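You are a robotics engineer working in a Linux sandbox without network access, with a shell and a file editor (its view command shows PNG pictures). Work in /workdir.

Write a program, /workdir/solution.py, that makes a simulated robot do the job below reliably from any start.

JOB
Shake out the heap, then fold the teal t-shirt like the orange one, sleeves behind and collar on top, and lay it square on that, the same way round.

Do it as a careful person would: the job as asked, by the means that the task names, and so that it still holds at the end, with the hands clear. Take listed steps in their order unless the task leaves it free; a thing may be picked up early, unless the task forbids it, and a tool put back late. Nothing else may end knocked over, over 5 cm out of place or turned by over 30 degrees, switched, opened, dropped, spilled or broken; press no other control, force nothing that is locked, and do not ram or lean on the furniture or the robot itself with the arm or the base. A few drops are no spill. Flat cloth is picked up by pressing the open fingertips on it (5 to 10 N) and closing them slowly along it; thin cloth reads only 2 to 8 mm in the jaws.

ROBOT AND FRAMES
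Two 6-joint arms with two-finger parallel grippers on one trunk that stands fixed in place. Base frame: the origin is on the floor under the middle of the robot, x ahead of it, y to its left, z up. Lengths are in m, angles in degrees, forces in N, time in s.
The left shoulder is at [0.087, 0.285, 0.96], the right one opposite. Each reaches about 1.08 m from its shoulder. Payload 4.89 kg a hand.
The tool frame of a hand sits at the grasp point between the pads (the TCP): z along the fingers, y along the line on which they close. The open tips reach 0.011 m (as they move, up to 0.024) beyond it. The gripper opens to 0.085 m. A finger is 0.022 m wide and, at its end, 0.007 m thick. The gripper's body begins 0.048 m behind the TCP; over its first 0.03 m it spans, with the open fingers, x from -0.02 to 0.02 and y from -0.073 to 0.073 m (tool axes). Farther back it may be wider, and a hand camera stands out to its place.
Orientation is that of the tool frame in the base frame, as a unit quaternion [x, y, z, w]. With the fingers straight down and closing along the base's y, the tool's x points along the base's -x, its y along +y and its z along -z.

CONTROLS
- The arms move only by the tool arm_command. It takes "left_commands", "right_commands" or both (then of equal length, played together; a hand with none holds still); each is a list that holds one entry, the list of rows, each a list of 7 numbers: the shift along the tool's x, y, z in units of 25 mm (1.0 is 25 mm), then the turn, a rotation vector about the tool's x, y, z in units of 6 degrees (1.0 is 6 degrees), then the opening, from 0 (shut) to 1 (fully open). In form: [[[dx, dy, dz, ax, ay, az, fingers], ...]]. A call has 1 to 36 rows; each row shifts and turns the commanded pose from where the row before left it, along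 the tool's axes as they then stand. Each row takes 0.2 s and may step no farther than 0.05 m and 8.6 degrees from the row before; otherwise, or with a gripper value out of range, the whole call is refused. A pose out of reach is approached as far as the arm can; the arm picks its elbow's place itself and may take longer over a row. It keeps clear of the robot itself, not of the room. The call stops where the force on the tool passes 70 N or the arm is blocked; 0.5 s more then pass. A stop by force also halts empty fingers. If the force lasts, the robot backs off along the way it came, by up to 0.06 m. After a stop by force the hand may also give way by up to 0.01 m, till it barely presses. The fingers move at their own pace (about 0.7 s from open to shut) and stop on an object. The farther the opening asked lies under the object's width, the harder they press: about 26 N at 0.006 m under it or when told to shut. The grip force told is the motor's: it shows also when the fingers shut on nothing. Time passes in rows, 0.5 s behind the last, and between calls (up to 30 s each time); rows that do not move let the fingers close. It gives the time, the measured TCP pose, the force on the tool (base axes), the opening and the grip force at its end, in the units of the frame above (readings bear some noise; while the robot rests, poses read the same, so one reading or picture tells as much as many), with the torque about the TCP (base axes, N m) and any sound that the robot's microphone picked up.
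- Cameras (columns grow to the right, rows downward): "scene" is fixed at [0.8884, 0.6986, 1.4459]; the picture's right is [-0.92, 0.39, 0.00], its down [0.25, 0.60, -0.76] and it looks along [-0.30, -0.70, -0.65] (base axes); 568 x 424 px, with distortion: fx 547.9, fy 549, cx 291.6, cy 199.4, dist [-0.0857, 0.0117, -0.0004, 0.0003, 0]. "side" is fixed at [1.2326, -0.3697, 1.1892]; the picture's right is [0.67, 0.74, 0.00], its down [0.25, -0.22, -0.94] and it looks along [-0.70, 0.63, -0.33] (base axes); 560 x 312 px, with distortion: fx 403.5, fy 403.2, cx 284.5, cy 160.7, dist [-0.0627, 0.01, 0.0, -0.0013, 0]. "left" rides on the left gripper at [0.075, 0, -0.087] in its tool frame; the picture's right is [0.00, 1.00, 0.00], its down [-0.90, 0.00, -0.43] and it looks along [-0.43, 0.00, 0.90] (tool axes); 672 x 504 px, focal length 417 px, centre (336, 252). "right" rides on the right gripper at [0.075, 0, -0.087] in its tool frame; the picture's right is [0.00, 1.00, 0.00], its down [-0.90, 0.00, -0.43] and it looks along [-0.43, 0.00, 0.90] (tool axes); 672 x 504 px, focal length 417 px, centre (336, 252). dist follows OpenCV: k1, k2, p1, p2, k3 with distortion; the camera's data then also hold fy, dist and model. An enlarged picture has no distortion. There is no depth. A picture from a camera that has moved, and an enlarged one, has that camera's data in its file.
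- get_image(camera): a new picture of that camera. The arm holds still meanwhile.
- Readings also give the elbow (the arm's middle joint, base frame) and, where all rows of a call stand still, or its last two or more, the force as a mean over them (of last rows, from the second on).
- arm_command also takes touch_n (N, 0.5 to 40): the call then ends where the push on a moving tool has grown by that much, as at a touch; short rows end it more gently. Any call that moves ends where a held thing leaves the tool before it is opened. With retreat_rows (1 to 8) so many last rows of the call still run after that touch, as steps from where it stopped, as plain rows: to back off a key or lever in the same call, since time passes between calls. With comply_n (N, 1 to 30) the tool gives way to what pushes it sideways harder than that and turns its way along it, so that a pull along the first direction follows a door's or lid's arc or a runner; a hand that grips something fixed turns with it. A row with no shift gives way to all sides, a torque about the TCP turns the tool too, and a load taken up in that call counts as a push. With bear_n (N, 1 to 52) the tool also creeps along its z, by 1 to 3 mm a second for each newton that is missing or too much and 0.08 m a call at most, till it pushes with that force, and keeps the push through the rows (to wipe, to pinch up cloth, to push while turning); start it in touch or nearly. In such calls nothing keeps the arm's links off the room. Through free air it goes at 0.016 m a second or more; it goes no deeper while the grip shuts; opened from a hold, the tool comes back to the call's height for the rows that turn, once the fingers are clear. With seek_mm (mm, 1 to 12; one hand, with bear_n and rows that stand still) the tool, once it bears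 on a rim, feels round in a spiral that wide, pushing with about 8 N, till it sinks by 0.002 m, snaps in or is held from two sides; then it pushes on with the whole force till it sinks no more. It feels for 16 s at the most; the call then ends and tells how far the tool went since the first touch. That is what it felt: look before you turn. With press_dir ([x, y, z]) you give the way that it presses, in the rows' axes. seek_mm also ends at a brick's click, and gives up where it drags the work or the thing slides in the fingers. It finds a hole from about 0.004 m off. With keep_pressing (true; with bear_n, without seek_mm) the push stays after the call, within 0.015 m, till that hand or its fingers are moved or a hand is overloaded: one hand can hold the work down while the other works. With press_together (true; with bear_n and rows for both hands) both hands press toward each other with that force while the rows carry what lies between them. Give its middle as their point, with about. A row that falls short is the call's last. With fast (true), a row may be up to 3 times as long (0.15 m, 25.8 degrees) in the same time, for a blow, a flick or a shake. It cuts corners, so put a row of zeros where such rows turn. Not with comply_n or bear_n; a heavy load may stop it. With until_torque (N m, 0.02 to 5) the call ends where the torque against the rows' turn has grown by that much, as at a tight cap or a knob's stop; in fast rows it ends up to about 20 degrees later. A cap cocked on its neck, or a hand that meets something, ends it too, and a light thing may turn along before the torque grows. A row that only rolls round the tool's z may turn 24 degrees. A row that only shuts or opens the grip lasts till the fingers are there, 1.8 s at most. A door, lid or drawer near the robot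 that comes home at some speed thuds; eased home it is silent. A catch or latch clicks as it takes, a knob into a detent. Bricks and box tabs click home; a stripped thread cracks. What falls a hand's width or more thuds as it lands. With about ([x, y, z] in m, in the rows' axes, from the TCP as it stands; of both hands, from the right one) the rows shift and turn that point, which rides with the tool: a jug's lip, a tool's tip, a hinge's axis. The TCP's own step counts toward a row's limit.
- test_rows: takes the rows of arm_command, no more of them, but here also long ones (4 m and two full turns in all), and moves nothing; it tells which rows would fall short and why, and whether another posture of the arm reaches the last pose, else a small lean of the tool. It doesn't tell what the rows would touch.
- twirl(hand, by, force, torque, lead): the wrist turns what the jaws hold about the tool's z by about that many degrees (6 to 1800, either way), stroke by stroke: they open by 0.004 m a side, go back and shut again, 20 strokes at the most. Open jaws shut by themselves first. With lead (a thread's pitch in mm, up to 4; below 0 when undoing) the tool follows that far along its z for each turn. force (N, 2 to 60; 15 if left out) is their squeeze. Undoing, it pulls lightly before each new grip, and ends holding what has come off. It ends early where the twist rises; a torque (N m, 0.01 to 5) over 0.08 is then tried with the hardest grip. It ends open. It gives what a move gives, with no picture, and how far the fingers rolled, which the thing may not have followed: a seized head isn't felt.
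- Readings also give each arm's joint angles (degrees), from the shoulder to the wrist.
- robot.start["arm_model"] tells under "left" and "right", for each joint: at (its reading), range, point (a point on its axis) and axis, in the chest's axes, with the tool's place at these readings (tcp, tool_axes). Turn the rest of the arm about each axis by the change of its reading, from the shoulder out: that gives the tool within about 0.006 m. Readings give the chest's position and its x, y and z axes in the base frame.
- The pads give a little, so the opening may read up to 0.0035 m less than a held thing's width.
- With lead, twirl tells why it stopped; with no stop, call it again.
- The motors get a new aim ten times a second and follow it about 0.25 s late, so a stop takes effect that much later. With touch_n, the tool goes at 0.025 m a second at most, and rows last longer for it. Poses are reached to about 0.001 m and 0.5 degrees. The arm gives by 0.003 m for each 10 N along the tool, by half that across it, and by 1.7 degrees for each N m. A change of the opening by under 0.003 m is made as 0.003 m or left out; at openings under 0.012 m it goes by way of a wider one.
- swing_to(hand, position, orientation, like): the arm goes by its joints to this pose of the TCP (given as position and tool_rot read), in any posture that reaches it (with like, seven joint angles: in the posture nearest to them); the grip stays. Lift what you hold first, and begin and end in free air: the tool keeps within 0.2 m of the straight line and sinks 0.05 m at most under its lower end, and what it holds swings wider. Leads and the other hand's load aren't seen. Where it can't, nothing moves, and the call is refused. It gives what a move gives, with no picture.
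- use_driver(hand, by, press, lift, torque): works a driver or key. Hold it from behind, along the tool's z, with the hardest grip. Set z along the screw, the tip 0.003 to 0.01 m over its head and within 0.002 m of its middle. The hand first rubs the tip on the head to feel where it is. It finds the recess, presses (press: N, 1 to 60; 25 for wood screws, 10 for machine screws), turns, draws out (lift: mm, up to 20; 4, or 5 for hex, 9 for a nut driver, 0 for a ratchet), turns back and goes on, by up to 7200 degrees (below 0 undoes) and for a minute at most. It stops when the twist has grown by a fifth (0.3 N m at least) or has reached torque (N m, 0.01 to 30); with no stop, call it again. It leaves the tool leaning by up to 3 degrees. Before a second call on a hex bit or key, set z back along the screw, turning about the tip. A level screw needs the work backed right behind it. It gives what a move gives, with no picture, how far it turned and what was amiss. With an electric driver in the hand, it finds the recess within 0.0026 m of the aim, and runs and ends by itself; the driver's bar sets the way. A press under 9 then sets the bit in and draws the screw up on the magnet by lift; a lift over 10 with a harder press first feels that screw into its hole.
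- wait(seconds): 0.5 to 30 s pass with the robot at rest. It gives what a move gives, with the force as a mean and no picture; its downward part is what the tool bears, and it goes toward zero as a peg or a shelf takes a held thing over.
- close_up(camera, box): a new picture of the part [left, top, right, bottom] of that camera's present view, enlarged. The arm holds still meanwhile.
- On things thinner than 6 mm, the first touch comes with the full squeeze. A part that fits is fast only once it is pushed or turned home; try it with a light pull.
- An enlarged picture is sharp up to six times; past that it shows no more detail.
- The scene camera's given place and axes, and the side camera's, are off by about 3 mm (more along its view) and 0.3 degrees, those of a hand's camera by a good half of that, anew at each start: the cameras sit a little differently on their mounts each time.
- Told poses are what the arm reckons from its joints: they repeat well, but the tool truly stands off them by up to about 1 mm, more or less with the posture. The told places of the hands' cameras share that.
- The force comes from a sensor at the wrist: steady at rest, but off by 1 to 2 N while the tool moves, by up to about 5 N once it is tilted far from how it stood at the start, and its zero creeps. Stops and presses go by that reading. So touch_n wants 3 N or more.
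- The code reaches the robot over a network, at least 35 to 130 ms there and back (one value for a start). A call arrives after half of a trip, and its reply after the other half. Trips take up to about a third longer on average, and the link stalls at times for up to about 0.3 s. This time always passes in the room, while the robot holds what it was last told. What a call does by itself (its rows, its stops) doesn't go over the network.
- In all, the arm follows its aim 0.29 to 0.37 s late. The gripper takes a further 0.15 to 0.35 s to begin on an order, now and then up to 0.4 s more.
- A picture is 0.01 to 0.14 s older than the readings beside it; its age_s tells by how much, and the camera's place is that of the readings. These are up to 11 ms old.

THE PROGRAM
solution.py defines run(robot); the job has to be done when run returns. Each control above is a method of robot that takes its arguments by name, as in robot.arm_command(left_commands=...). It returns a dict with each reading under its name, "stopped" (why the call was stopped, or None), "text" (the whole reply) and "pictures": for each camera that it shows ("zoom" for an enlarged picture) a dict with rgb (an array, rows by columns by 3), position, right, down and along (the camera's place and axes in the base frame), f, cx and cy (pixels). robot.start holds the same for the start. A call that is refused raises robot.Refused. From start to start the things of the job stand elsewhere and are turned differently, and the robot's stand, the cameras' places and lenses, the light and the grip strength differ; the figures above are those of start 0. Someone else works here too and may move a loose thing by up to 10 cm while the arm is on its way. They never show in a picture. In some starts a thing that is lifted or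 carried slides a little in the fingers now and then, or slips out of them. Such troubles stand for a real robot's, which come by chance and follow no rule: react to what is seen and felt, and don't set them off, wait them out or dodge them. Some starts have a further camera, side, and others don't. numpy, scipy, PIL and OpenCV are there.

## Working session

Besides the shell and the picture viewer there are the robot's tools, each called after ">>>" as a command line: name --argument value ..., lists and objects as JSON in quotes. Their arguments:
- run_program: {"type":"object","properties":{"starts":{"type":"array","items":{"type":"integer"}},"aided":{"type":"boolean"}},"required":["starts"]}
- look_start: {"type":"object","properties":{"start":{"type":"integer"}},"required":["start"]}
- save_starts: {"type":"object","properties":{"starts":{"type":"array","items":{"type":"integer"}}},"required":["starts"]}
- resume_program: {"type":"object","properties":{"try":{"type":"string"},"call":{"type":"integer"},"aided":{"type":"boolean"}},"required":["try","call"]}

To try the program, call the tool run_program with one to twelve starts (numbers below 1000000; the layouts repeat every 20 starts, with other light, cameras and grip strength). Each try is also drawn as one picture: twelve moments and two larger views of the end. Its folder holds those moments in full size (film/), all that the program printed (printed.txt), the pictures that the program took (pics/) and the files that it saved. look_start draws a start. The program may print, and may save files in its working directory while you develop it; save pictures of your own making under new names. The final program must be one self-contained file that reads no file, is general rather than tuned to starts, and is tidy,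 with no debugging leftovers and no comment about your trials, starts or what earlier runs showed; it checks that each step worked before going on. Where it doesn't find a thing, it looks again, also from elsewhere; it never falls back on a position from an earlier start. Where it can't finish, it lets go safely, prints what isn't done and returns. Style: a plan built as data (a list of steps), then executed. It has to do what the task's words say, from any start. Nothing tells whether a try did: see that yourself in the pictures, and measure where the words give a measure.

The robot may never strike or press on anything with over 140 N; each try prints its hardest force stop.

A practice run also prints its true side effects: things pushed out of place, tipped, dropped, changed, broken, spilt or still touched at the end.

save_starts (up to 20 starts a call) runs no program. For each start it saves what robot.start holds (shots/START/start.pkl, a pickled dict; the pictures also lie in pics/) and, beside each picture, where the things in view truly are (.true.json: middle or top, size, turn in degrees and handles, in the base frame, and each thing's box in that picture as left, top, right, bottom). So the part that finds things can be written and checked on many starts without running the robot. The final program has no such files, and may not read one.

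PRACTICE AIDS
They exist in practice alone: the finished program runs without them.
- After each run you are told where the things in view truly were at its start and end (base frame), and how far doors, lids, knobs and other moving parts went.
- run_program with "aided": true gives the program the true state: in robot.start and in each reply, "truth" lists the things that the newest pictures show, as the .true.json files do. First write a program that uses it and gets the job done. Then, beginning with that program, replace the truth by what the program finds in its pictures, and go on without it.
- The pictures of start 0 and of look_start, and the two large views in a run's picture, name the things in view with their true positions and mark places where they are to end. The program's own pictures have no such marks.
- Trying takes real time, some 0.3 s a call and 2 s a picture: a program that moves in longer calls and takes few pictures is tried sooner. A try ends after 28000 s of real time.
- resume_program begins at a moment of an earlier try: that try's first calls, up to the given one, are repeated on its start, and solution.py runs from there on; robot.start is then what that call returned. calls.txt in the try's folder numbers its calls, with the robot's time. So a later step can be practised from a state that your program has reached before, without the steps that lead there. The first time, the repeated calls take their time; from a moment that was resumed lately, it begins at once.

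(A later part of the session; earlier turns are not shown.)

View /workdir/mine/m.png

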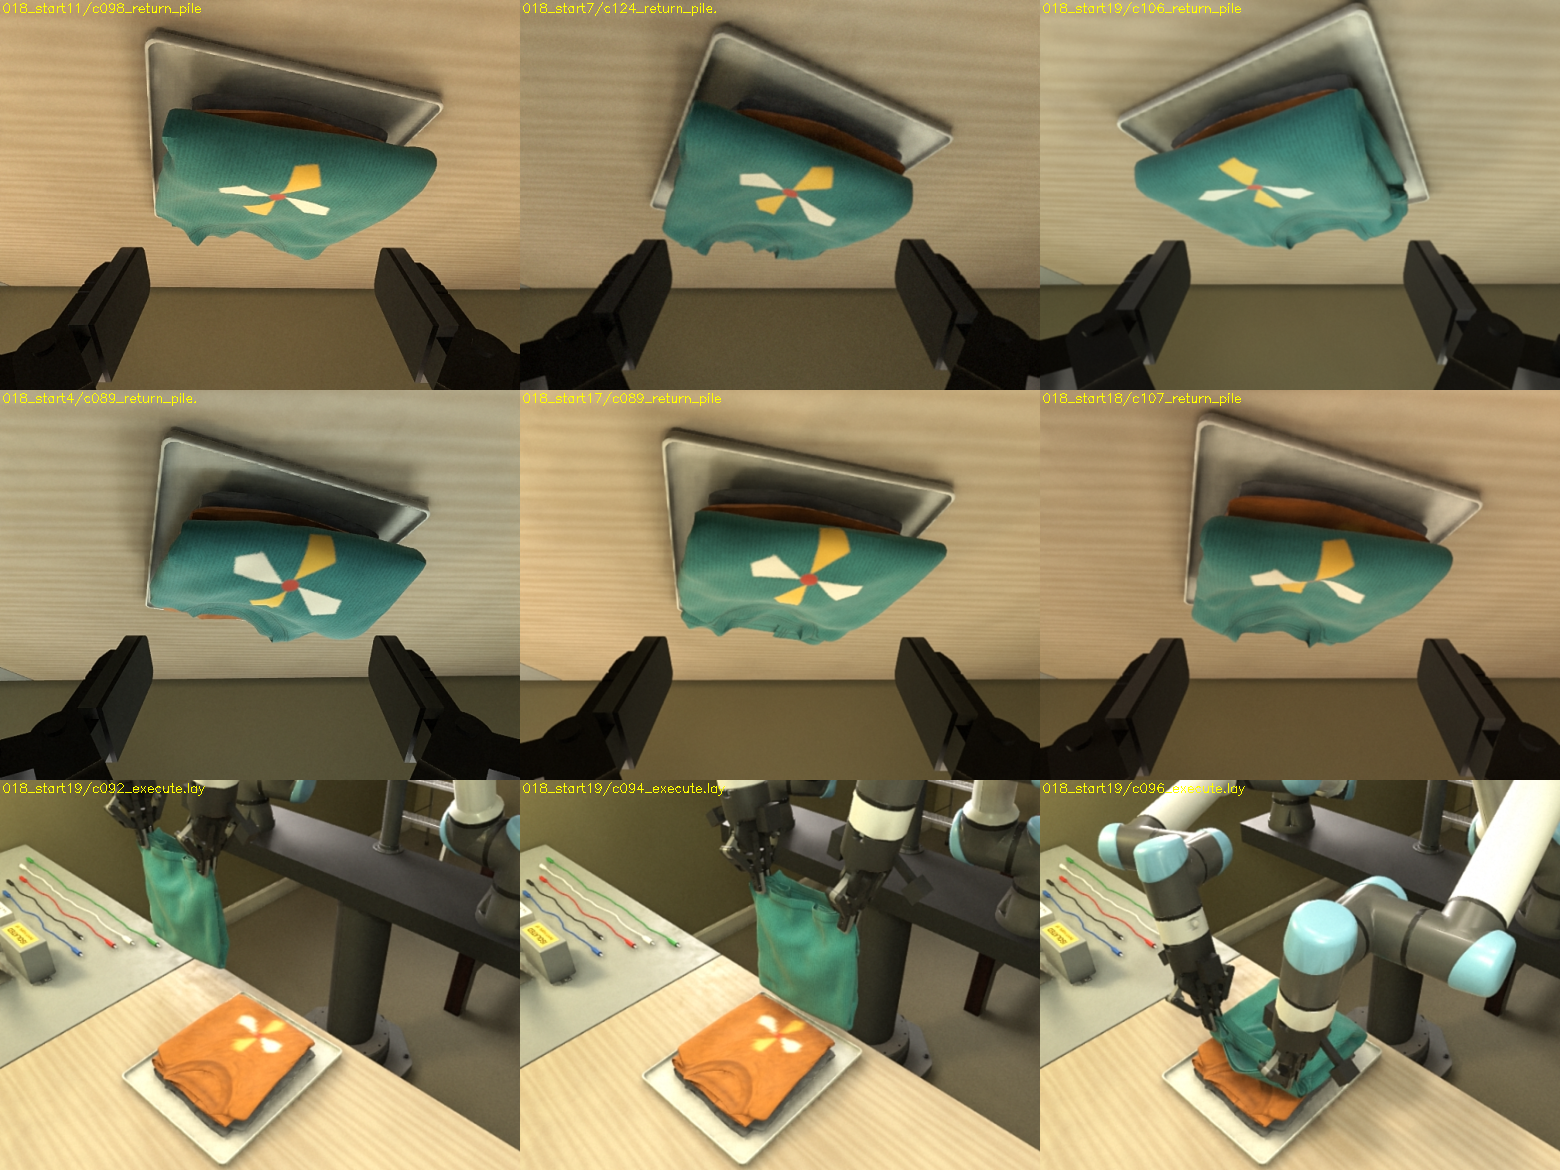

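```bash
cd /workdir && wc -l dev/core.py dev/job.py dev/hooks.py dev/e11.py && cat dev/core.py
```

```text
  430 dev/core.py
  543 dev/job.py
   38 dev/hooks.py
   25 dev/e11.py
 1036 total
"""Shake out the heaped teal t-shirt, fold it like the orange one and lay it square on that."""
from contextlib import suppress
from dataclasses import dataclass
from typing import Callable

import cv2
import numpy as np
from scipy import ndimage
from scipy.spatial.transform import Rotation

# ------------------------------------------------------------------ the robot

HANDS = ('left', 'right')
OTHER = {'left': 'right', 'right': 'left'}
ARM_BASE = {'left': np.array([0.06, 0.42]), 'right': np.array([0.06, -0.42])}
SHOULDER_Z, ARM_OFFSET, ARM_SPAN, WRIST_LINK, TOOL_LENGTH = 0.96, 0.134, 0.808, 0.10, 0.242
CAMERA_IN_TOOL = np.array([0.075, 0.0, -0.087])
FINGERS_DOWN = np.diag([-1.0, 1.0, -1.0])
OPEN, THINNEST_HOLD = 0.085, 0.0007
KEEP = np.nan


class Trouble(Exception):
    """A step did not work; the text says what was seen or felt."""


class Missed(Trouble):
    """The fingers took no hold, so the cloth lies as it lay."""


def unit(angle):
    return np.array([np.cos(np.radians(angle)), np.sin(np.radians(angle))])


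def angle_of(vector):
    return np.degrees(np.arctan2(vector[1], vector[0]))


def wrap(angle, period=360.0):
    return (angle + period / 2) % period - period / 2


def heading(hand, xy):
    return angle_of(np.asarray(xy[:2]) - ARM_BASE[hand])


def pose(xy=(KEEP, KEEP), z=KEEP, yaw=KEEP, lean=(KEEP, KEEP), gap=KEEP):
    """A hand's pose as one vector; what is left out stays as it is.

    yaw: turn about the vertical (at 0 the fingers close along y); lean: a level vector, in
    degrees, toward which the fingers are then tipped; gap: the opening in m.
    """
    return np.array([xy[0], xy[1], z, yaw, lean[0], lean[1], gap], float)


def axes_of(p):
    tip = Rotation.from_rotvec([p[5], -p[4], 0], degrees=True)
    return (tip * Rotation.from_euler('z', p[3], degrees=True)).as_matrix() @ FINGERS_DOWN


def in_reach(hand, p):
    along = axes_of(p)[:, 2]
    wrist = p[:3] - TOOL_LENGTH * along
    level = wrist[:2] - ARM_BASE[hand]
    distance = max(np.linalg.norm(level), ARM_OFFSET)
    aside = np.degrees(np.arcsin(ARM_OFFSET / distance)) * (1 if hand == 'left' else -1)
    link = np.array([-along[2], along[:2] @ unit(angle_of(level) + aside)])
    joint = np.array([np.sqrt(distance ** 2 - ARM_OFFSET ** 2), wrist[2] - SHOULDER_Z])
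    return np.linalg.norm(joint - WRIST_LINK * link / np.linalg.norm(link)) <= ARM_SPAN


def leaned_to_reach(hand, p):
    """The pose, tipped away from the arm's base as little as is needed to get there; failing that, nearer."""
    q, away = p.copy(), unit(heading(hand, p))
    while not in_reach(hand, q) and np.linalg.norm(q[4:6]) < (88 if p[2] > SHOULDER_Z else 50):
        q[4:6] += 2 * away
    while not in_reach(hand, q) and (q[:2] - ARM_BASE[hand]) @ away > 0.3:
        q[:2] -= 0.005 * away
    return q


def tip_reach(gap):
    return 0.024 - 0.013 * (gap / OPEN) ** 2


def tip_depth(p):
    """How far the lowest fingertip corner lies under the TCP."""
    return np.abs(axes_of(p)[2]) @ [0.011, p[6] / 2 + 0.007, tip_reach(p[6])]


class Arms:
    """Moves the hands along waypoints given in the base frame."""

    def __init__(self, robot):
        self.robot = robot
        self.readings = robot.start
        self.gap = self.gaps_as_read()
        self.yaw = {h: 0.0 for h in HANDS}      # within half a turn of how far each wrist is wound

    def opening(self, hand):
        return self.readings[hand + '_opening']

    def gaps_as_read(self):
        return {h: min(self.opening(h), OPEN) if self.opening(h) > 0.015 else 0.0 for h in HANDS}

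    def holds(self, hand):
        return self.gap[hand] == 0 and self.opening(hand) >= THINNEST_HOLD

    def now(self, hand):
        at = np.array(self.readings[hand + '_position'])
        axes = Rotation.from_quat(self.readings[hand + '_tool_rot']).as_matrix()
        lean = np.degrees(np.arccos(np.clip(-axes[2, 2], -1, 1))) * unit(angle_of(axes[:, 2]))
        upright = (axes_of(pose(yaw=0, lean=lean)) @ FINGERS_DOWN).T @ axes
        yaw = self.yaw[hand] + wrap(angle_of(-upright[:, 0]) - self.yaw[hand])
        return pose(at, at[2], yaw, lean, self.gap[hand])

    def move(self, paths, step=0.048, **options):
        """Runs each hand's waypoints, leg by leg together.

        step: the length of a row, for all legs or for each; one over 5 cm makes it a fast move.
        """
        legs = max(len(path) for path in paths.values())
        steps = np.broadcast_to(step, legs)
        fast = steps.max() > 0.05
        tracks = {h: [self.now(h)] for h in paths}
        for leg, step in enumerate(steps):
            goals, rows = {}, 1
            for hand, path in paths.items():
                here, goal = tracks[hand][-1], path[min(leg, len(path) - 1)]
                goal = np.where(np.isnan(goal), here, goal)
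                goals[hand] = goal = goal if 'bear_n' in options else leaned_to_reach(hand, goal)
                change = goal - here
                turn = abs(change[3]) + np.linalg.norm(change[4:6])
                rows = max(rows, np.linalg.norm(change[:3]) / step, turn / (22 if step > 0.05 else 8.3))
            for hand, track in tracks.items():
                track += list(np.linspace(track[-1], goals[hand], int(np.ceil(rows - 1e-6)) + 1)[1:])
        commands = {h + '_commands': self.rows(track) for h, track in tracks.items()}
        if fast:
            options['fast'] = True
        for first in range(0, len(tracks[hand]) - 1, 36):
            part = {name: [rows[first:first + 36]] for name, rows in commands.items()}
            self.readings = self.robot.arm_command(**part, **options)
            short = 0.0
            for hand, track in tracks.items():
                goal = track[first:first + 37][-1]
                self.yaw[hand] = (track[first][3] + goal[3]) / 2
                short = max(short, np.linalg.norm(self.now(hand)[:3] - goal[:3]))
            if short > 0.008 and 'touch_n' not in options: note('    short', round(short, 3), self.readings['text'][-300:].replace('\n', ' / '))
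            if 'touch_n' not in options and (self.readings['stopped'] or short > 0.04):
                self.gap = self.gaps_as_read()
                raise Trouble(self.readings['stopped'] or 'a hand did not get where it was sent')
        for hand, track in tracks.items():
            self.gap[hand] = track[-1][6]

    @staticmethod
    def rows(track):
        rows = []
        for a, b in zip(track, track[1:]):
            back = axes_of(a).T
            turn = Rotation.from_matrix(back @ axes_of(b)).as_rotvec(degrees=True)
            row = [*back @ (b[:3] - a[:3]) / 0.025, *turn / 6, np.clip(b[6] / OPEN, 0, 1)]
            rows.append([round(float(x), 5) for x in row])
        return rows

    def picture(self, camera):
        return self.robot.get_image(camera=camera)['pictures'][camera]


# ------------------------------------------------------------------ pictures

CELL = 0.002
MAP_X, MAP_Y = np.arange(0.44, 1.30, CELL), np.arange(-0.34, 0.96, CELL)


def channels(picture):
    return np.moveaxis(cv2.GaussianBlur(picture['rgb'], (3, 3), 0).astype(np.float32) + 2, -1, 0)


def teal_pixels(picture):
    r, g, b = channels(picture)
    return (g > 1.27 * r) & (b > 0.97 * r) & (b > 0.58 * g) & (b < 1.06 * g)


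def orange_pixels(picture):
    r, g, b = channels(picture)
    return (r > 1.3 * g) & (g > 1.4 * b) & (r > 50)


def largest_patch(mask):
    """The largest connected patch, its holes filled."""
    clean = cv2.morphologyEx(mask.astype(np.uint8), cv2.MORPH_OPEN, np.ones((3, 3), np.uint8))
    clean = cv2.morphologyEx(clean, cv2.MORPH_CLOSE, np.ones((3, 3), np.uint8))
    outlines = cv2.findContours(clean, cv2.RETR_EXTERNAL, cv2.CHAIN_APPROX_NONE)[0]
    patch = np.zeros(mask.shape, np.uint8)
    if outlines:
        cv2.drawContours(patch, [max(outlines, key=cv2.contourArea)], 0, 1, cv2.FILLED)
    return patch > 0


def print_pixels(picture, cloth):
    """The chest print: light spots that the cloth surrounds."""
    patch = largest_patch(cloth)
    if not patch.any():
        return patch
    green = channels(picture)[1]
    return patch & ~cloth & (green > 1.2 * np.median(green[patch]))


def sample(picture, mask, points):
    """The mask's value where the picture shows each of the points."""
    ray = points - picture['position']
    depth = np.maximum(ray @ picture['along'], 1e-6)
    x, y = ray @ picture['right'] / depth, ray @ picture['down'] / depth
    k1, k2 = picture['dist'][:2] if 'dist' in picture else (0, 0)
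    r2 = np.minimum(x * x + y * y, 2)
    bend = 1 + k1 * r2 + k2 * r2 * r2
    col = np.floor(picture['cx'] + picture['f'] * x * bend).astype(int)
    row = np.floor(picture['cy'] + picture.get('fy', picture['f']) * y * bend).astype(int)
    inside = (col >= 0) & (col < mask.shape[1]) & (row >= 0) & (row < mask.shape[0])
    return inside & mask[np.where(inside, row, 0), np.where(inside, col, 0)]


def map_of(picture, mask, z):
    """A picture's mask as seen from straight above, for things at the height z."""
    return sample(picture, mask, np.stack(np.broadcast_arrays(MAP_X[:, None], MAP_Y[None], z), -1))


def points_of(top_view):
    rows, cols = np.nonzero(top_view)
    return np.stack([MAP_X[rows], MAP_Y[cols]], 1)


def lowest_tip(pictures, holder):
    """Where hanging cloth can be taken just above its lowest point, from its silhouettes.

    One picture gives no depth, so the cloth is then taken to hang straight under its holder.
    """
    span = np.arange(-0.18, 0.18, 0.006)
    heights = np.arange(holder[2] - 0.66, holder[2] - 0.12, 0.006)
    points = np.stack(np.meshgrid(holder[0] + span, holder[1] + span, heights), -1).reshape(-1, 3)
    if len(pictures) == 1:
        points = points[np.abs((points - holder)[:, :2] @ unit(angle_of(pictures[0]['along']))) < 0.01]
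    for picture in pictures:
        points = points[sample(picture, largest_patch(teal_pixels(picture)), points)]
    if len(points) < 30:
        raise Trouble('no cloth hangs from the hand')
    low = points[:, 2] + VAR['tilt'] * points[:, :2] @ unit(angle_of(pictures[-1]['along']))
    end = points[low <= np.sort(low)[2] + 0.007]
    bottom = np.sort(end[:, 2])[2]
    end = end[np.argmin(np.linalg.norm(end - np.median(end, 0), axis=1))]
    near = (np.linalg.norm(points[:, :2] - end[:2], axis=1) < 0.03) & (points[:, 2] < bottom + 0.025)
    return np.append(points[near, :2].mean(0), bottom + 0.022)


# ------------------------------------------------------------------ shapes on the table

# The shirt's pattern: u runs across from its middle, v down from the tips of its collar.
COLLAR, CUFF, HEM = np.array([0.059, 0.0]), np.array([0.270, 0.118]), np.array([0.167, 0.475])
# Its edge from corner to corner: how far along (and how much that may vary), how sharp a bend (and ditto).
CUFF_TO_ARMPIT = [(0.10, 0.013, 72, 15), (0.042, 0.016, -65, 20)]
CUFF_TO_COLLAR = [(-0.238, 0.018, 40, 14), (-0.06, 0.02, -10, 6), (-0.06, 0.02, 38, 16)]
ARMPIT_TO_HEM = [(0.27, 0.02, 80, 15)]
NEAR, FAR = -1, 1


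@dataclass
class Lie:
    """Where the pattern lies: the top of its collar, the direction of its hem, and which side counts as u > 0."""
    origin: np.ndarray
    turn: float
    side: int = FAR

    @classmethod
    def through(cls, origin, uv, xy, side):
        """The lie with this origin in which the pattern's point uv lies toward xy."""
        return cls(origin, angle_of(xy - origin) - side * angle_of(uv[::-1]), side)

    def direction(self, uv):
        return np.asarray(uv) @ np.array([self.side * unit(self.turn + 90), unit(self.turn)])

    def place(self, uv):
        return self.origin + self.direction(uv)

    def in_pattern(self, xy):
        return (np.asarray(xy) - self.origin) @ self.direction(np.eye(2)).T


@dataclass
class Box:
    """The rectangle round a folded shirt; ahead is the direction of its collar end."""
    middle: np.ndarray
    ahead: float
    length: float
    width: float

    @classmethod
    def around(cls, points, roughly_ahead):
        def at(ahead):
            axes = np.array([unit(ahead), unit(ahead + 90)])
            low, high = np.percentile(points @ axes.T, [0.2, 99.8], axis=0)
            return cls((low + high) / 2 @ axes, ahead, *(high - low + CELL))
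        return min((at(roughly_ahead + turn) for turn in np.arange(-40, 40.1, 0.5)), key=lambda b: b.length * b.width)

    def place(self, along, across=0.0):
        return self.middle + along * unit(self.ahead) + across * unit(self.ahead + 90)

    def lie(self):
        return Lie(self.place(self.length / 2), self.ahead + 180)


class Outline:
    """A cloth's edge as a ring of evenly spaced points; on the given side it runs from the collar to the hem."""

    def __init__(self, cloth, side):
        cells = max(cv2.findContours(cloth.astype(np.uint8), cv2.RETR_EXTERNAL, cv2.CHAIN_APPROX_NONE)[0], key=len)[:, 0]
        ring = np.stack([MAP_X[cells[:, 1]], MAP_Y[cells[:, 0]]], 1)[::-side]
        ring = ndimage.gaussian_filter1d(ring, 1.0, 0, mode='wrap')
        run = np.append(0, np.cumsum(np.linalg.norm(np.diff(ring, axis=0), axis=1)))
        self.points = np.stack([np.interp(np.arange(0, run[-1], CELL), run, c) for c in ring.T], 1)
        ahead = angle_of((np.roll(self.points, -9, 0) - self.points).T)
        self.bend = side * wrap(np.roll(ahead, 9) - ahead)
        self.side = side

    def at(self, index, further=0.0):
        return self.points[np.round(np.asarray(index) + further / CELL).astype(int) % len(self.points)]

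    def corners(self):
        return np.nonzero((self.bend == ndimage.maximum_filter1d(self.bend, 15, mode='wrap')) & (self.bend > 40))[0]

    def follow(self, start, legs):
        """Finds corner after corner of the pattern's edge; returns their indices and how badly they fit."""
        found, misfit = [], 0.0
        for length, give, bend, sway in legs:
            run = np.arange(max(abs(length) - 2.5 * give, 0.014), abs(length) + 2.5 * give, CELL)
            index = start + np.round(np.sign(length) * run / CELL).astype(int)
            sharpness = self.bend[index % len(self.bend)] / bend
            detour = run - np.linalg.norm(self.at(index) - self.at(start), axis=1)
            cost = (((run - abs(length)) / give) ** 2 + (np.maximum(1 - sharpness, 0) * bend / sway) ** 2
                    + (detour / (0.002 + 0.03 * abs(length))) ** 2 + 1 - sharpness)
            start = index[cost.argmin()]
            found.append(start)
            misfit += min(cost.min(), 9)
        return found, misfit


class Sleeve:
    """One side of the shirt, traced along the outline from a corner that is taken for the top of its cuff."""

    def __init__(self, outline, cuff):
        self.outline, self.cuff = outline, cuff
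        (self.cuff_low, armpit), under = outline.follow(cuff, CUFF_TO_ARMPIT)
        (self.neck, _, across), over = outline.follow(cuff, CUFF_TO_COLLAR)
        (self.hem,), self.hem_misfit = outline.follow(armpit, ARMPIT_TO_HEM)
        corner = min(((outline.bend[cuff] - 80) / 15) ** 2, 9)
        self.misfit = corner + under + over
        self.lie = Lie.through(outline.at([self.neck, across]).mean(0), CUFF, outline.at(cuff), outline.side)

    def shoulder_spot(self, u):
        """Where to pinch the shoulder, that far from the shirt's middle."""
        edge = self.outline.at(np.interp(u, (COLLAR[0], CUFF[0]), (self.neck, self.cuff)))
        return edge + self.lie.direction((0, 0.022))

    def lies_flat(self):
        """Whether the side runs straight down to a square hem; the lie is then set by that corner."""
        lie = Lie.through(self.lie.origin, HEM, self.outline.at(self.hem), self.lie.side)
        hem = lie.in_pattern(self.outline.at(self.hem, np.arange(0.008, 0.22, CELL)))[:, 1]
        note('    flat', round(self.hem_misfit, 1), np.round([hem[0], np.ptp(hem[:50]), np.ptp(hem)], 3))
        flat = self.hem_misfit < 3 and hem[0] > HEM[1] - 0.025 and np.ptp(hem[:50]) < 0.015 and np.ptp(hem) < 0.028
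        if flat:
            self.lie = lie
        return flat


class View:
    """A cloth as seen from straight above."""

    def __init__(self, picture, colour, z):
        pixels = colour(picture)
        self.cloth = largest_patch(map_of(picture, pixels, z))
        self.area = self.cloth.sum() * CELL ** 2
        self.points = points_of(self.cloth)
        self.chest_print = points_of(map_of(picture, print_pixels(picture, pixels), z) & self.cloth)

    @property
    def face_up(self):
        return len(self.chest_print) * CELL ** 2 > 0.001

    def sleeves(self, side):
        outline = Outline(self.cloth, side)
        return [Sleeve(outline, corner) for corner in outline.corners()]

    def free_sleeve(self, side, hem_toward):
        """The sleeve that shows best in the outline, of a shirt whose hem lies roughly that way; or None."""
        sleeves = [s for s in self.sleeves(side) if s.misfit < 12 and abs(wrap(s.lie.turn - hem_toward)) <= 45]
        return min(sleeves, key=lambda s: s.misfit, default=None)

    def nearest_tip(self, least_x):
        """A spot just inside the tip that lies nearest to the robot beyond that x, and the way into the cloth there."""
        points = self.points[self.points[:, 0] > min(least_x, np.median(self.points[:, 0]))]
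        front = points[points[:, 0] < points[:, 0].min() + 0.003]
        tip = front[np.argsort(front[:, 1])[len(front) // 2]]
        inward = angle_of(points[np.linalg.norm(points - tip, axis=1) < 0.07].mean(0) - tip)
        return tip + 0.033 * unit(inward), inward

    def outermost(self, near, outward, within):
        """The cloth's outermost point in a direction, close to where a corner is expected."""
        points = self.points[np.linalg.norm(self.points - near, axis=1) < within]
        if len(points) < 20:
            raise Trouble('a corner of the shirt is not where its outline puts it')
        out = points @ outward
        return points[out > out.max() - 0.003].mean(0)

    def innermost(self, least_x):
        """The point that lies deepest inside the part of the cloth beyond that x."""
        depth = ndimage.distance_transform_edt(self.cloth & (MAP_X[:, None] > least_x))
        return points_of(depth == depth.max())[0]

    def extent(self, lie, axis, at):
        """The cloth's least and greatest u (axis 0) or v (axis 1) where the other one is near at."""
        uv = lie.in_pattern(self.points)
        band = uv[np.abs(uv[:, 1 - axis] - at) < 0.008, axis]
        if len(band) < 20:
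            raise Trouble('a part of the shirt is not where it was laid')
        return np.array([band.min(), band.max()])

    def folded_box(self):
        """The box of a folded shirt that lies face up: its print sits away from the collar."""
        if not self.face_up:
            raise Trouble('the folded shirt shows no print')
        return Box.around(self.points, angle_of(self.points.mean(0) - self.chest_print.mean(0)))
```

```bash
cd /workdir && cat dev/hooks.py dev/e11.py dev/mk.sh
```

```text
# ---- dev hooks
import time, json, traceback
_log = open('log.txt', 'w')
def note(*a): print(*a, file=_log, flush=True)
class TimeUp(Exception): pass
class Spy:
    limit = 1e9
    def __init__(s, r): s._r = r; s.start = r.start; s.Refused = r.Refused; s.n = 0; s.t0 = time.time(); s.clock = 0
    def __getattr__(s, name):
        def call(**kw):
            if s.clock > s.limit: raise TimeUp()
            o = getattr(s._r, name)(**kw); s.n += 1
            who = '.'.join([f.name for f in traceback.extract_stack()[:-1] if f.name not in ('move', 'picture', '<module>', 'go')][-2:])
            if 'clock' in o:
                s.clock = o['clock']
                f = lambda h: '%d,%d,%d o%.1f F%d,%d,%d' % (*np.round(np.array(o[h+'_position'])*1000), o[h+'_opening']*1000, *np.round(o[h+'_wrist_force']))
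                extra = [l for l in o['text'].split('\n') if not any(l.startswith(k) for k in ('clock', 'left', 'right', 'chest'))]
                note('%d %.1f/%.0f %s | L %s | R %s %s' % (s.n, o['clock'], time.time()-s.t0, who, f('left'), f('right'), (o['stopped'] or ' '.join(extra))[:150]))
            else:
                t = [t for t in o.get('truth') or [] if 'teal' in t['name']]
                note(s.n, who, 'PIC', kw.get('camera'), [t[0].get(k) for k in ('own_corners', 'neck', 'top_z', 'lies_open')] if t else '')
                for c, p in o.get('pictures', {}).items():
                    n = 'c%03d_%s_%s' % (s.n, who, c)
                    cv2.imwrite(n + '.png', p['rgb'][..., ::-1])
                    json.dump({k: (v.tolist() if hasattr(v, 'tolist') else v) for k, v in p.items() if k != 'rgb'}, open(n + '.json', 'w'))
            return o
        return call
_fs = View.free_sleeve
def _f(self, *a):
    r = _fs(self, *a); note('    fit', r and (r.lie.origin.round(3).tolist(), round(r.lie.turn), r.lie.side), round(r.misfit, 1) if r else 'none', 'area', round(self.area, 3), 'print', len(self.chest_print)); return r
View.free_sleeve = _f
_tip = lowest_tip
def lowest_tip(*a):
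    r = _tip(*a); note('    tip', r.round(3)); return r
HOMES = [[0.516, 0.375, 1.05, 0.554, -0.086, 1.052], [0.501, 0.359, 0.99, 0.559, -0.039, 1.053], [0.671, 0.399, 1.031, 0.643, -0.073, 0.99], [0.611, 0.515, 0.998, 0.543, -0.137, 1.063], [0.513, 0.444, 1.059, 0.559, -0.045, 1.068], [0.608, 0.376, 1.036, 0.643, -0.077, 0.998], [0.498, 0.427, 1.048, 0.613, -0.089, 1.031], [0.642, 0.418, 0.998, 0.628, -0.141, 0.989], [0.539, 0.395, 0.978, 0.553, -0.091, 1.005], [0.636, 0.48, 0.974, 0.594, -0.07, 0.999], [0.524, 0.362, 1.063, 0.609, -0.075, 1.006], [0.67, 0.442, 1.047, 0.542, -0.143, 1.023], [0.548, 0.332, 0.986, 0.559, -0.045, 1.012], [0.522, 0.319, 0.975, 0.641, -0.087, 0.979], [0.499, 0.443, 0.989, 0.558, -0.05, 1.036], [0.52, 0.392, 1.046, 0.556, -0.07, 1.053], [0.622, 0.392, 1.016, 0.557, -0.061, 0.998], [0.626, 0.448, 1.057, 0.559, -0.04, 1.075], [0.61, 0.452, 0.995, 0.556, -0.075, 1.048], [0.64, 0.479, 1.042, 0.556, -0.071, 1.013]]
def layout(robot): return int(np.argmin(np.linalg.norm(np.array(HOMES)-[*robot.start['left_position'], *robot.start['right_position']], axis=1)))

NAMES = 'top tilt hem overhang press inset under deep pitch taut fold bulge low back inward gap brush'.split()
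VARS = {
 2:  (.10, 0, .040, .045, 5, .025, .040, .015, 72, .003, .005, .030, .022, 0, 3, .04, .05),
 9:  (.10, 0, .040, .035, 5, .025, .035, .022, 72, .003, .005, .040, .022, -10, 11, .04, .05),
 15: (.10, 0, .044, .050, 5, .030, .045, .008, 72, .003, .015, .030, .016, 0, 3, .03, .05),
 11: (.10, 0, .044, .040, 5, .020, .040, .015, 72, .001, -.005, .020, .022, -10, 11, .05, .04),
 14: (.10, 0, .036, .040, 5, .030, .040, .008, 72, .005, .005, .030, .016, -10, 11, .04, .06),
 7:  (.12, .3, .040, .030, 4, .025, .035, .022, 72, .003, .015, .040, .028, 0, 3, .04, .04),
 19: (.12, .3, .044, .055, 6, .025, .050, .002, 72, .003, -.005, .030, .022, 0, 3, .03, .05),
 4:  (.12, .3, .040, .045, 5, .020, .040, .015, 72, .003, .005, .020, .016, 0, 3, .05, .05),
 8:  (.12, .3, .036, .045, 5, .030, .045, .008, 72, .001, .005, .030, .028, -10, 11, .04, .06),
 10: (.12, .3, .044, .040, 5, .025, .040, .022, 72, .003, .005, .030, .022, 0, 3, .04, .05),
 17: (.12, .3, .040, .040, 5, .025, .040, .015, 72, .003, .005, .030, .022, -10, 11, .04, .05),
 18: (.12, .3, .040, .040, 5, .025, .040, .015, 72, .003, .005, .030, .022, 0, 3, .04, .05)}
VAR = {}
def run(robot):
    k = layout(robot)
    VAR.update(zip(NAMES, VARS[k]))
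    note(k, VAR)
    robot = Spy(robot); robot.limit = 330
    for s in PLAN[-5:]: s.back_to = None
    try: execute(Job(robot), robot)
    except TimeUp as e: note('TROUBLE', repr(e))
    except Exception: note(traceback.format_exc())
#!/bin/bash
cd /workdir; cat "$@" > solution.py; python3 -m py_compile solution.py && echo built
```

```bash
cd /workdir && sed -n 1,290p dev/job.py
```

```text
# ------------------------------------------------------------------ the job

TABLE_Z, TABLE_EDGE, PILE_TOP = 0.74, 0.58, 0.785
OVERHEAD = pose((0.655, 0.16), 1.315, 0, (0, 0), OPEN)
OVER_PILE = pose((0.655, 0.56), 1.315, 0, (0, 0), OPEN)
RIGHT_ASIDE = pose((0.55, -0.20), 1.00, 0, (0, 0), OPEN)
HANG_AT, HANG_Z = {'left': (0.74, 0.20), 'right': (0.76, 0.05)}, 1.48
LOOK_FROM = {'left': -60.0, 'right': 75.0}
TAKE_FROM = {'left': -15.0, 'right': 30.0}
SIDE = {'left': 1, 'right': -1}
PINCH_GAP = 0.042
SWINGS = [(0.05, 0.05), (-0.04, 0), (0.05, 0.05), (-0.04, 0), (0, 0)]
SLEEVE_HOLD, SHOULDER_HOLD = 0.195, 0.125
FIRST_FOLD, SECOND_FOLD = {'left': 0.112, 'right': 0.098}, {'left': 0.124, 'right': 0.104}
HALF_WIDTH, FOLDED_LENGTH = 0.105, 0.24
FOLDED_Y, MEETING_POINT = -0.02, np.array([0.74, 0.235])
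TRAY_HALF_WIDTH, TRAY_GYRATION = 0.125, 0.15


def level_hand(at, z, direction, gap=KEEP, lean=78):
    return pose(at, z, direction, lean * unit(direction), gap)


def watching(target, direction, distance):
    """The pose whose camera faces the target from that level distance."""
    p = level_hand((0, 0), 0, direction, OPEN, 70)
    p[:3] = target - distance * np.append(unit(direction), 0) - axes_of(p) @ CAMERA_IN_TOOL
    return p


def first_watch(hand):
    return watching(np.append(HANG_AT[OTHER[hand]], HANG_Z - 0.36), LOOK_FROM[hand], 0.42)


def advanced(p, by, gap=KEEP):
    """The pose moved along its own fingers."""
    at = p[:3] + by * axes_of(p)[:, 2]
    return pose(at, at[2], p[3], p[4:6], gap)


def raised(p, by):
    return p + pose((0, 0), by, 0, (0, 0), 0)


def resting(p, surface):
    """The pose at the height where its lowest fingertip touches the surface."""
    return pose(p[:2], surface + tip_depth(p), p[3], p[4:6], p[6])


def shutting(p):
    """Waypoints that shut the fingers, inching on so that no row waits for them."""
    return [advanced(p, 0.001 * k, 0) for k in range(1, 6)]


@dataclass
class Line:
    """Both hands holding cloth along y: the left one at y, the right one a span from it."""
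    y: float
    span: float

    def at(self, x, height, lean, left_ahead=(0, 0)):
        return {'left': pose((x + left_ahead[0], self.y), TABLE_Z + height + left_ahead[1], -90, (lean, 0)),
                'right': pose((x, self.y - self.span), TABLE_Z + height, 90, (lean, 0))}


@dataclass
class Bar:
    """Both hands side by side with an edge of the folded shirt between their fingers, each half from the middle."""
    half: float

    def at(self, middle, z, pitch, ahead=0.0, gap=0.0, reaching=0.0):
        """The poses that put the lower fingertips there, tipped forward by pitch and the right ones inward by reaching."""
        poses = {}
        for hand, inward in {'left': -12, 'right': 12 + reaching}.items():
            way = np.array([unit(pitch)[1], np.tan(np.radians(inward)), unit(pitch)[0]])
            lean = np.degrees(np.arctan2(np.linalg.norm(way[:2]), way[2])) * unit(ahead + angle_of(way))
            p = pose(middle + SIDE[hand] * self.half * unit(ahead + 90), z, ahead - SIDE[hand] * 90 + inward * pitch / 90, lean, gap)
            p[:3] += axes_of(p) @ [0, SIDE[hand] * gap / 2, -tip_reach(gap)]
            poses[hand] = p
        return poses


class Job:
    def __init__(self, robot):
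        self.arms = Arms(robot)
        self.view = self.pile = self.home = self.collar_y = None

    # ---- looking

    def look(self, z=TABLE_Z + 0.004, places=(OVERHEAD, OVER_PILE), colour=teal_pixels):
        """Looks down from one place after another till the cloth is in view."""
        for place in places:
            aside = {} if self.arms.holds('right') else {'right': [RIGHT_ASIDE]}
            self.arms.move({'left': [place], **aside}, step=0.13)
            self.view = View(self.arms.picture('left'), colour, z)
            if self.view.area > 0.015:
                return self.view
        raise Trouble('the shirt is not in view')

    def see_pile(self, places=(OVER_PILE, OVERHEAD)):
        view = self.look(PILE_TOP - 0.005, places, orange_pixels)
        self.pile = view.folded_box()
        self.collar_y = min(0.38, view.points[:, 1].min() - 0.025)

    def see_sleeve(self, side, hem_toward=-90):
        sleeve = self.look().free_sleeve(side, hem_toward)
        if not sleeve:
            raise Trouble('no sleeve lies free')
        return sleeve

    def see_flat_shirt(self):
        sleeve = self.view.free_sleeve(FAR, -90) if self.arms.now('left')[2] > 1.3 else self.see_sleeve(FAR)
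        if not (sleeve and self.view.face_up and sleeve.lies_flat()):
            raise Trouble('the shirt does not lie flat')
        return sleeve

    def see_one_side_folded(self):
        sleeve = self.see_sleeve(FAR)
        if self.view.face_up or not sleeve.lies_flat():
            raise Trouble('the shirt does not lie flat on its chest')
        folds = [-self.view.extent(sleeve.lie, 0, v)[0] for v in (0.07, 0.25, 0.43)]
        note('    folds', np.round(folds, 3), sleeve.lie)
        if np.abs(np.array(folds) - HALF_WIDTH).max() > 0.022:
            raise Trouble('the first side is not folded straight')
        return sleeve

    def see_folded(self, thickness, ahead, length):
        """The box of the shirt, which has to fill a rectangle of that length and the pile's width."""
        view = self.look(TABLE_Z + thickness)
        box = Box.around(view.points, ahead)
        note('    box', np.round([*box.middle, box.ahead, box.length, box.width, view.area / (box.length * box.width)], 3).tolist())
        if abs(box.length - length) > 0.06 or abs(box.width - 2 * HALF_WIDTH) > 0.06 or view.area < 0.7 * box.length * box.width:
            raise Trouble('the folds do not lie square')
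        return box

    # ---- taking hold, carrying and letting go

    def check_held(self, *hands):
        for hand in hands:
            if not self.arms.holds(hand):
                raise Trouble(f'the {hand} hand holds no cloth')

    def check_taken(self, *hands):
        if not all(self.arms.holds(h) for h in hands):
            self.let_go(*hands)
            raise Missed('the fingers shut on no cloth')

    def come_down(self, poses):
        self.arms.move({h: [raised(p, by) for by in (0.08, 0.081, 0.02, 0)] for h, p in poses.items()},
                       step=(0.12, 0.12, 0.03, 0.02))

    def pinch(self, spots, surface=TABLE_Z + 0.004):
        """Presses open fingertips on the cloth and shuts them along it."""
        usual = pose(z=surface + 0.025, lean=(0, 0), gap=PINCH_GAP)
        self.come_down({h: resting(leaned_to_reach(h, np.where(np.isnan(p), usual, p)), surface + 0.002) for h, p in spots.items()})
        paths = {}
        for hand in spots:
            p = self.arms.now(hand)
            inching = 0.0004 * unit(p[3])
            paths[hand] = [p] * 4 + [pose(p[:2] + k * inching, gap=p[6] * max(0, 1 - k / 5)) for k in range(1, 9)]
        self.arms.move(paths, bear_n=7)
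        self.check_taken(*spots)

    def both(self, holds, step=0.048, **options):
        self.arms.move({h: [p[h] for p in holds] for h in holds[0]}, step, **options)

    def carry(self, holds, step=0.048):
        self.both(holds, step)
        self.check_held(*holds[0])

    def let_go(self, *hands, gap=0.03, brush=None):
        """Opens the fingers and draws them out of the cloth: backward, or by the level way given as brush."""
        paths = {}
        for hand in hands:
            p = self.arms.now(hand)
            out = -0.04 * axes_of(p)[:, 2] if brush is None else np.append(brush, 0.002)
            paths[hand] = [pose(p[:2] + k * out[:2], p[2] + k * out[2], gap=gap) for k in (0.04, 0.08, 0.12, 0.16, 0.6, 1)]
            paths[hand].append(pose(z=p[2] + out[2] + 0.048))
        self.arms.move(paths)

    def lifting(self, hand):
        return self.arms.holds(hand) and self.arms.now(hand)[2] > TABLE_Z + 0.12

    def come_clear(self):
        """After a mishap the hands let go, except for one that would drop the shirt or alone still has it."""
        keeps_right = self.lifting('right') or (self.arms.holds('right') and not self.arms.holds('left'))
        keeper = 'right' if keeps_right else 'left' if self.lifting('left') else None
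        hands = [h for h in HANDS if h != keeper and self.arms.gap[h] < OPEN]
        if hands:
            self.let_go(*hands, gap=OPEN if keeper else 0.06)

    # ---- shaking out

    def pick_up(self):
        """Takes a heap by its top and a spread shirt by a corner; returns the hand that has it."""
        for hand in HANDS:
            if self.lifting(hand):
                return hand
        if self.arms.holds('right'):
            self.let_go('right', gap=0.05)
        view = self.look()
        spot, inward = view.nearest_tip(TABLE_EDGE + 0.01)
        if view.area > 0.045 and self.surface_at(spot) == TABLE_Z:
            hand = 'left' if np.linalg.norm(spot - ARM_BASE['left']) < 0.93 or spot[1] > 0 else 'right'
            self.arms.move({OTHER[hand]: [first_watch(OTHER[hand])]}, step=0.12)
            self.pinch({hand: pose(spot, yaw=wrap(inward - heading(hand, spot), 180) + heading(hand, spot))})
            return hand
        camera = self.arms.now('left')[:2] - [CAMERA_IN_TOOL[0], 0]
        spot = camera + (view.points.mean(0) - camera) * 0.93
        hand = 'left' if spot[1] > 0.35 or np.linalg.norm(spot - ARM_BASE['right']) > 1.05 else 'right'
        watch = {OTHER[hand]: [first_watch(OTHER[hand])]}
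        if view.area < 0.04:
            grip = leaned_to_reach(hand, pose(spot, TABLE_Z + VAR['top'], heading(hand, spot), (0, 0), OPEN))
            self.arms.move({hand: [advanced(grip, -0.11, OPEN)], **watch}, step=0.12)
            self.arms.move({hand: [grip] + shutting(grip)})
        if not self.arms.holds(hand):
            spot = view.innermost(TABLE_EDGE + 0.01)
            self.arms.move(watch, step=0.12)
            self.pinch({hand: pose(spot, yaw=heading(hand, spot))}, self.surface_at(spot) + 0.025)
        return hand

    def surface_at(self, xy):
        on_tray = np.all(np.abs(self.pile.lie().in_pattern(xy) - [0, self.pile.length / 2]) < [0.16, 0.18])
        return PILE_TOP if on_tray else TABLE_Z

    def hang_from(self, hand):
        up = pose(z=max(self.arms.now(hand)[2], TABLE_Z + 0.25))
        hanging = level_hand(HANG_AT[hand], HANG_Z, heading(hand, HANG_AT[hand]), lean=85)
        other = OTHER[hand]
        self.arms.move({hand: [up, hanging], other: [pose(gap=OPEN), first_watch(other)]}, step=(0.048, 0.08))
        self.check_held(hand)

    def take_lowest(self, hand):
        """Takes the lowest tip of the cloth that hangs from the other hand; returns the length between the hands."""
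        holder = self.arms.now(OTHER[hand])[:3]
        for attempt in range(3):
            if attempt:
                self.arms.move({hand: [advanced(self.arms.now(hand), -0.12, OPEN), first_watch(hand)]}, step=(0.04, 0.1))
            pictures = [self.arms.picture(hand)]
            rough = np.append(holder[:2], lowest_tip(pictures, holder)[2])
            for direction in np.linspace(LOOK_FROM[hand], TAKE_FROM[hand], 3)[1:]:
                self.arms.move({hand: [watching(rough, direction, 0.30)]}, step=0.1)
                pictures.append(self.arms.picture(hand))
            tip = lowest_tip(pictures, holder) + attempt * np.append(0.015 * unit(TAKE_FROM[hand]), 0.012)
            grip = leaned_to_reach(hand, level_hand(tip, tip[2], TAKE_FROM[hand], OPEN))
            self.arms.move({hand: [raised(advanced(grip, -0.09), -0.03), grip] + shutting(grip)})
            self.check_held(OTHER[hand])
            if self.arms.holds(hand):
                return np.linalg.norm(holder - tip)
        self.arms.move({hand: [advanced(self.arms.now(hand), -0.12, OPEN)]})
        self.carry([{OTHER[hand]: pose((0.78, 0.14), TABLE_Z + 0.09, 0, (0, 0))}])
        self.let_go(OTHER[hand], gap=OPEN)
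        raise Trouble('the lowest tip of the hanging shirt could not be taken')

    def hand_over(self, giver, length):
        """Brings the hands side by side, where the giver lets go."""
        apart = min(0.3, 0.85 * length)
        paths = {h: [pose((0.75, 0.12 + SIDE[h] * apart / 2), 1.36)] for h in HANDS}
        back = -0.10 * unit(self.arms.now(giver)[3])
        paths[giver] += [pose(paths[giver][0][:2] + back * k, gap=OPEN) for k in (0.02, 0.04, 0.06, 0.08, 1)]
        self.arms.move(paths)

    def open_heap(self):
        """Works the hands to opposite corners and lays the shirt down stretched; the right hand keeps its hold."""
        holder = self.pick_up()
        for turn in range(3):
            self.hang_from(holder)
            length = self.take_lowest(OTHER[holder])
            note('    length', round(length, 3))
            if length > 0.452 or turn == 2:
                break
            self.hand_over(holder, length)
            holder = OTHER[holder]
        half = min(0.485 * length, 0.24)
        middle, ways = min(0.14, self.collar_y - half), {'left': 0, 'right': 20}
        self.carry([{h: pose((x, middle + SIDE[h] * half), TABLE_Z + height, ways[h], lean * unit(ways[h])) for h in HANDS}
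                    for x, height, lean in [(0.60, 0.42, 50), (0.57, 0.33, 40), (0.885, 0.05, 25)]])
        self.let_go('left', gap=0.05)

    # ---- spreading

    def lift_line(self, shoulder_u, hem_u, longest):
        """Lifts the shirt by the shoulder and the hem that the hands hold, and draws it taut."""
        apart = np.linalg.norm(self.arms.now('left')[:2] - self.arms.now('right')[:2])
        line = Line(self.collar_y - np.interp(shoulder_u, (COLLAR[0], CUFF[0]), (0, CUFF[1])) - 0.022, min(apart + 0.005, longest - 0.05))
        height = hem_u + CUFF[0] + 0.06
        self.carry([{h: pose(z=TABLE_Z + 0.10) for h in HANDS}, line.at(0.82, height, 10, (0, shoulder_u - hem_u))], (0.048, 0.07))
        self.arms.move({'right': [pose((0.82, line.y - longest))]}, step=0.005, touch_n=3)
```

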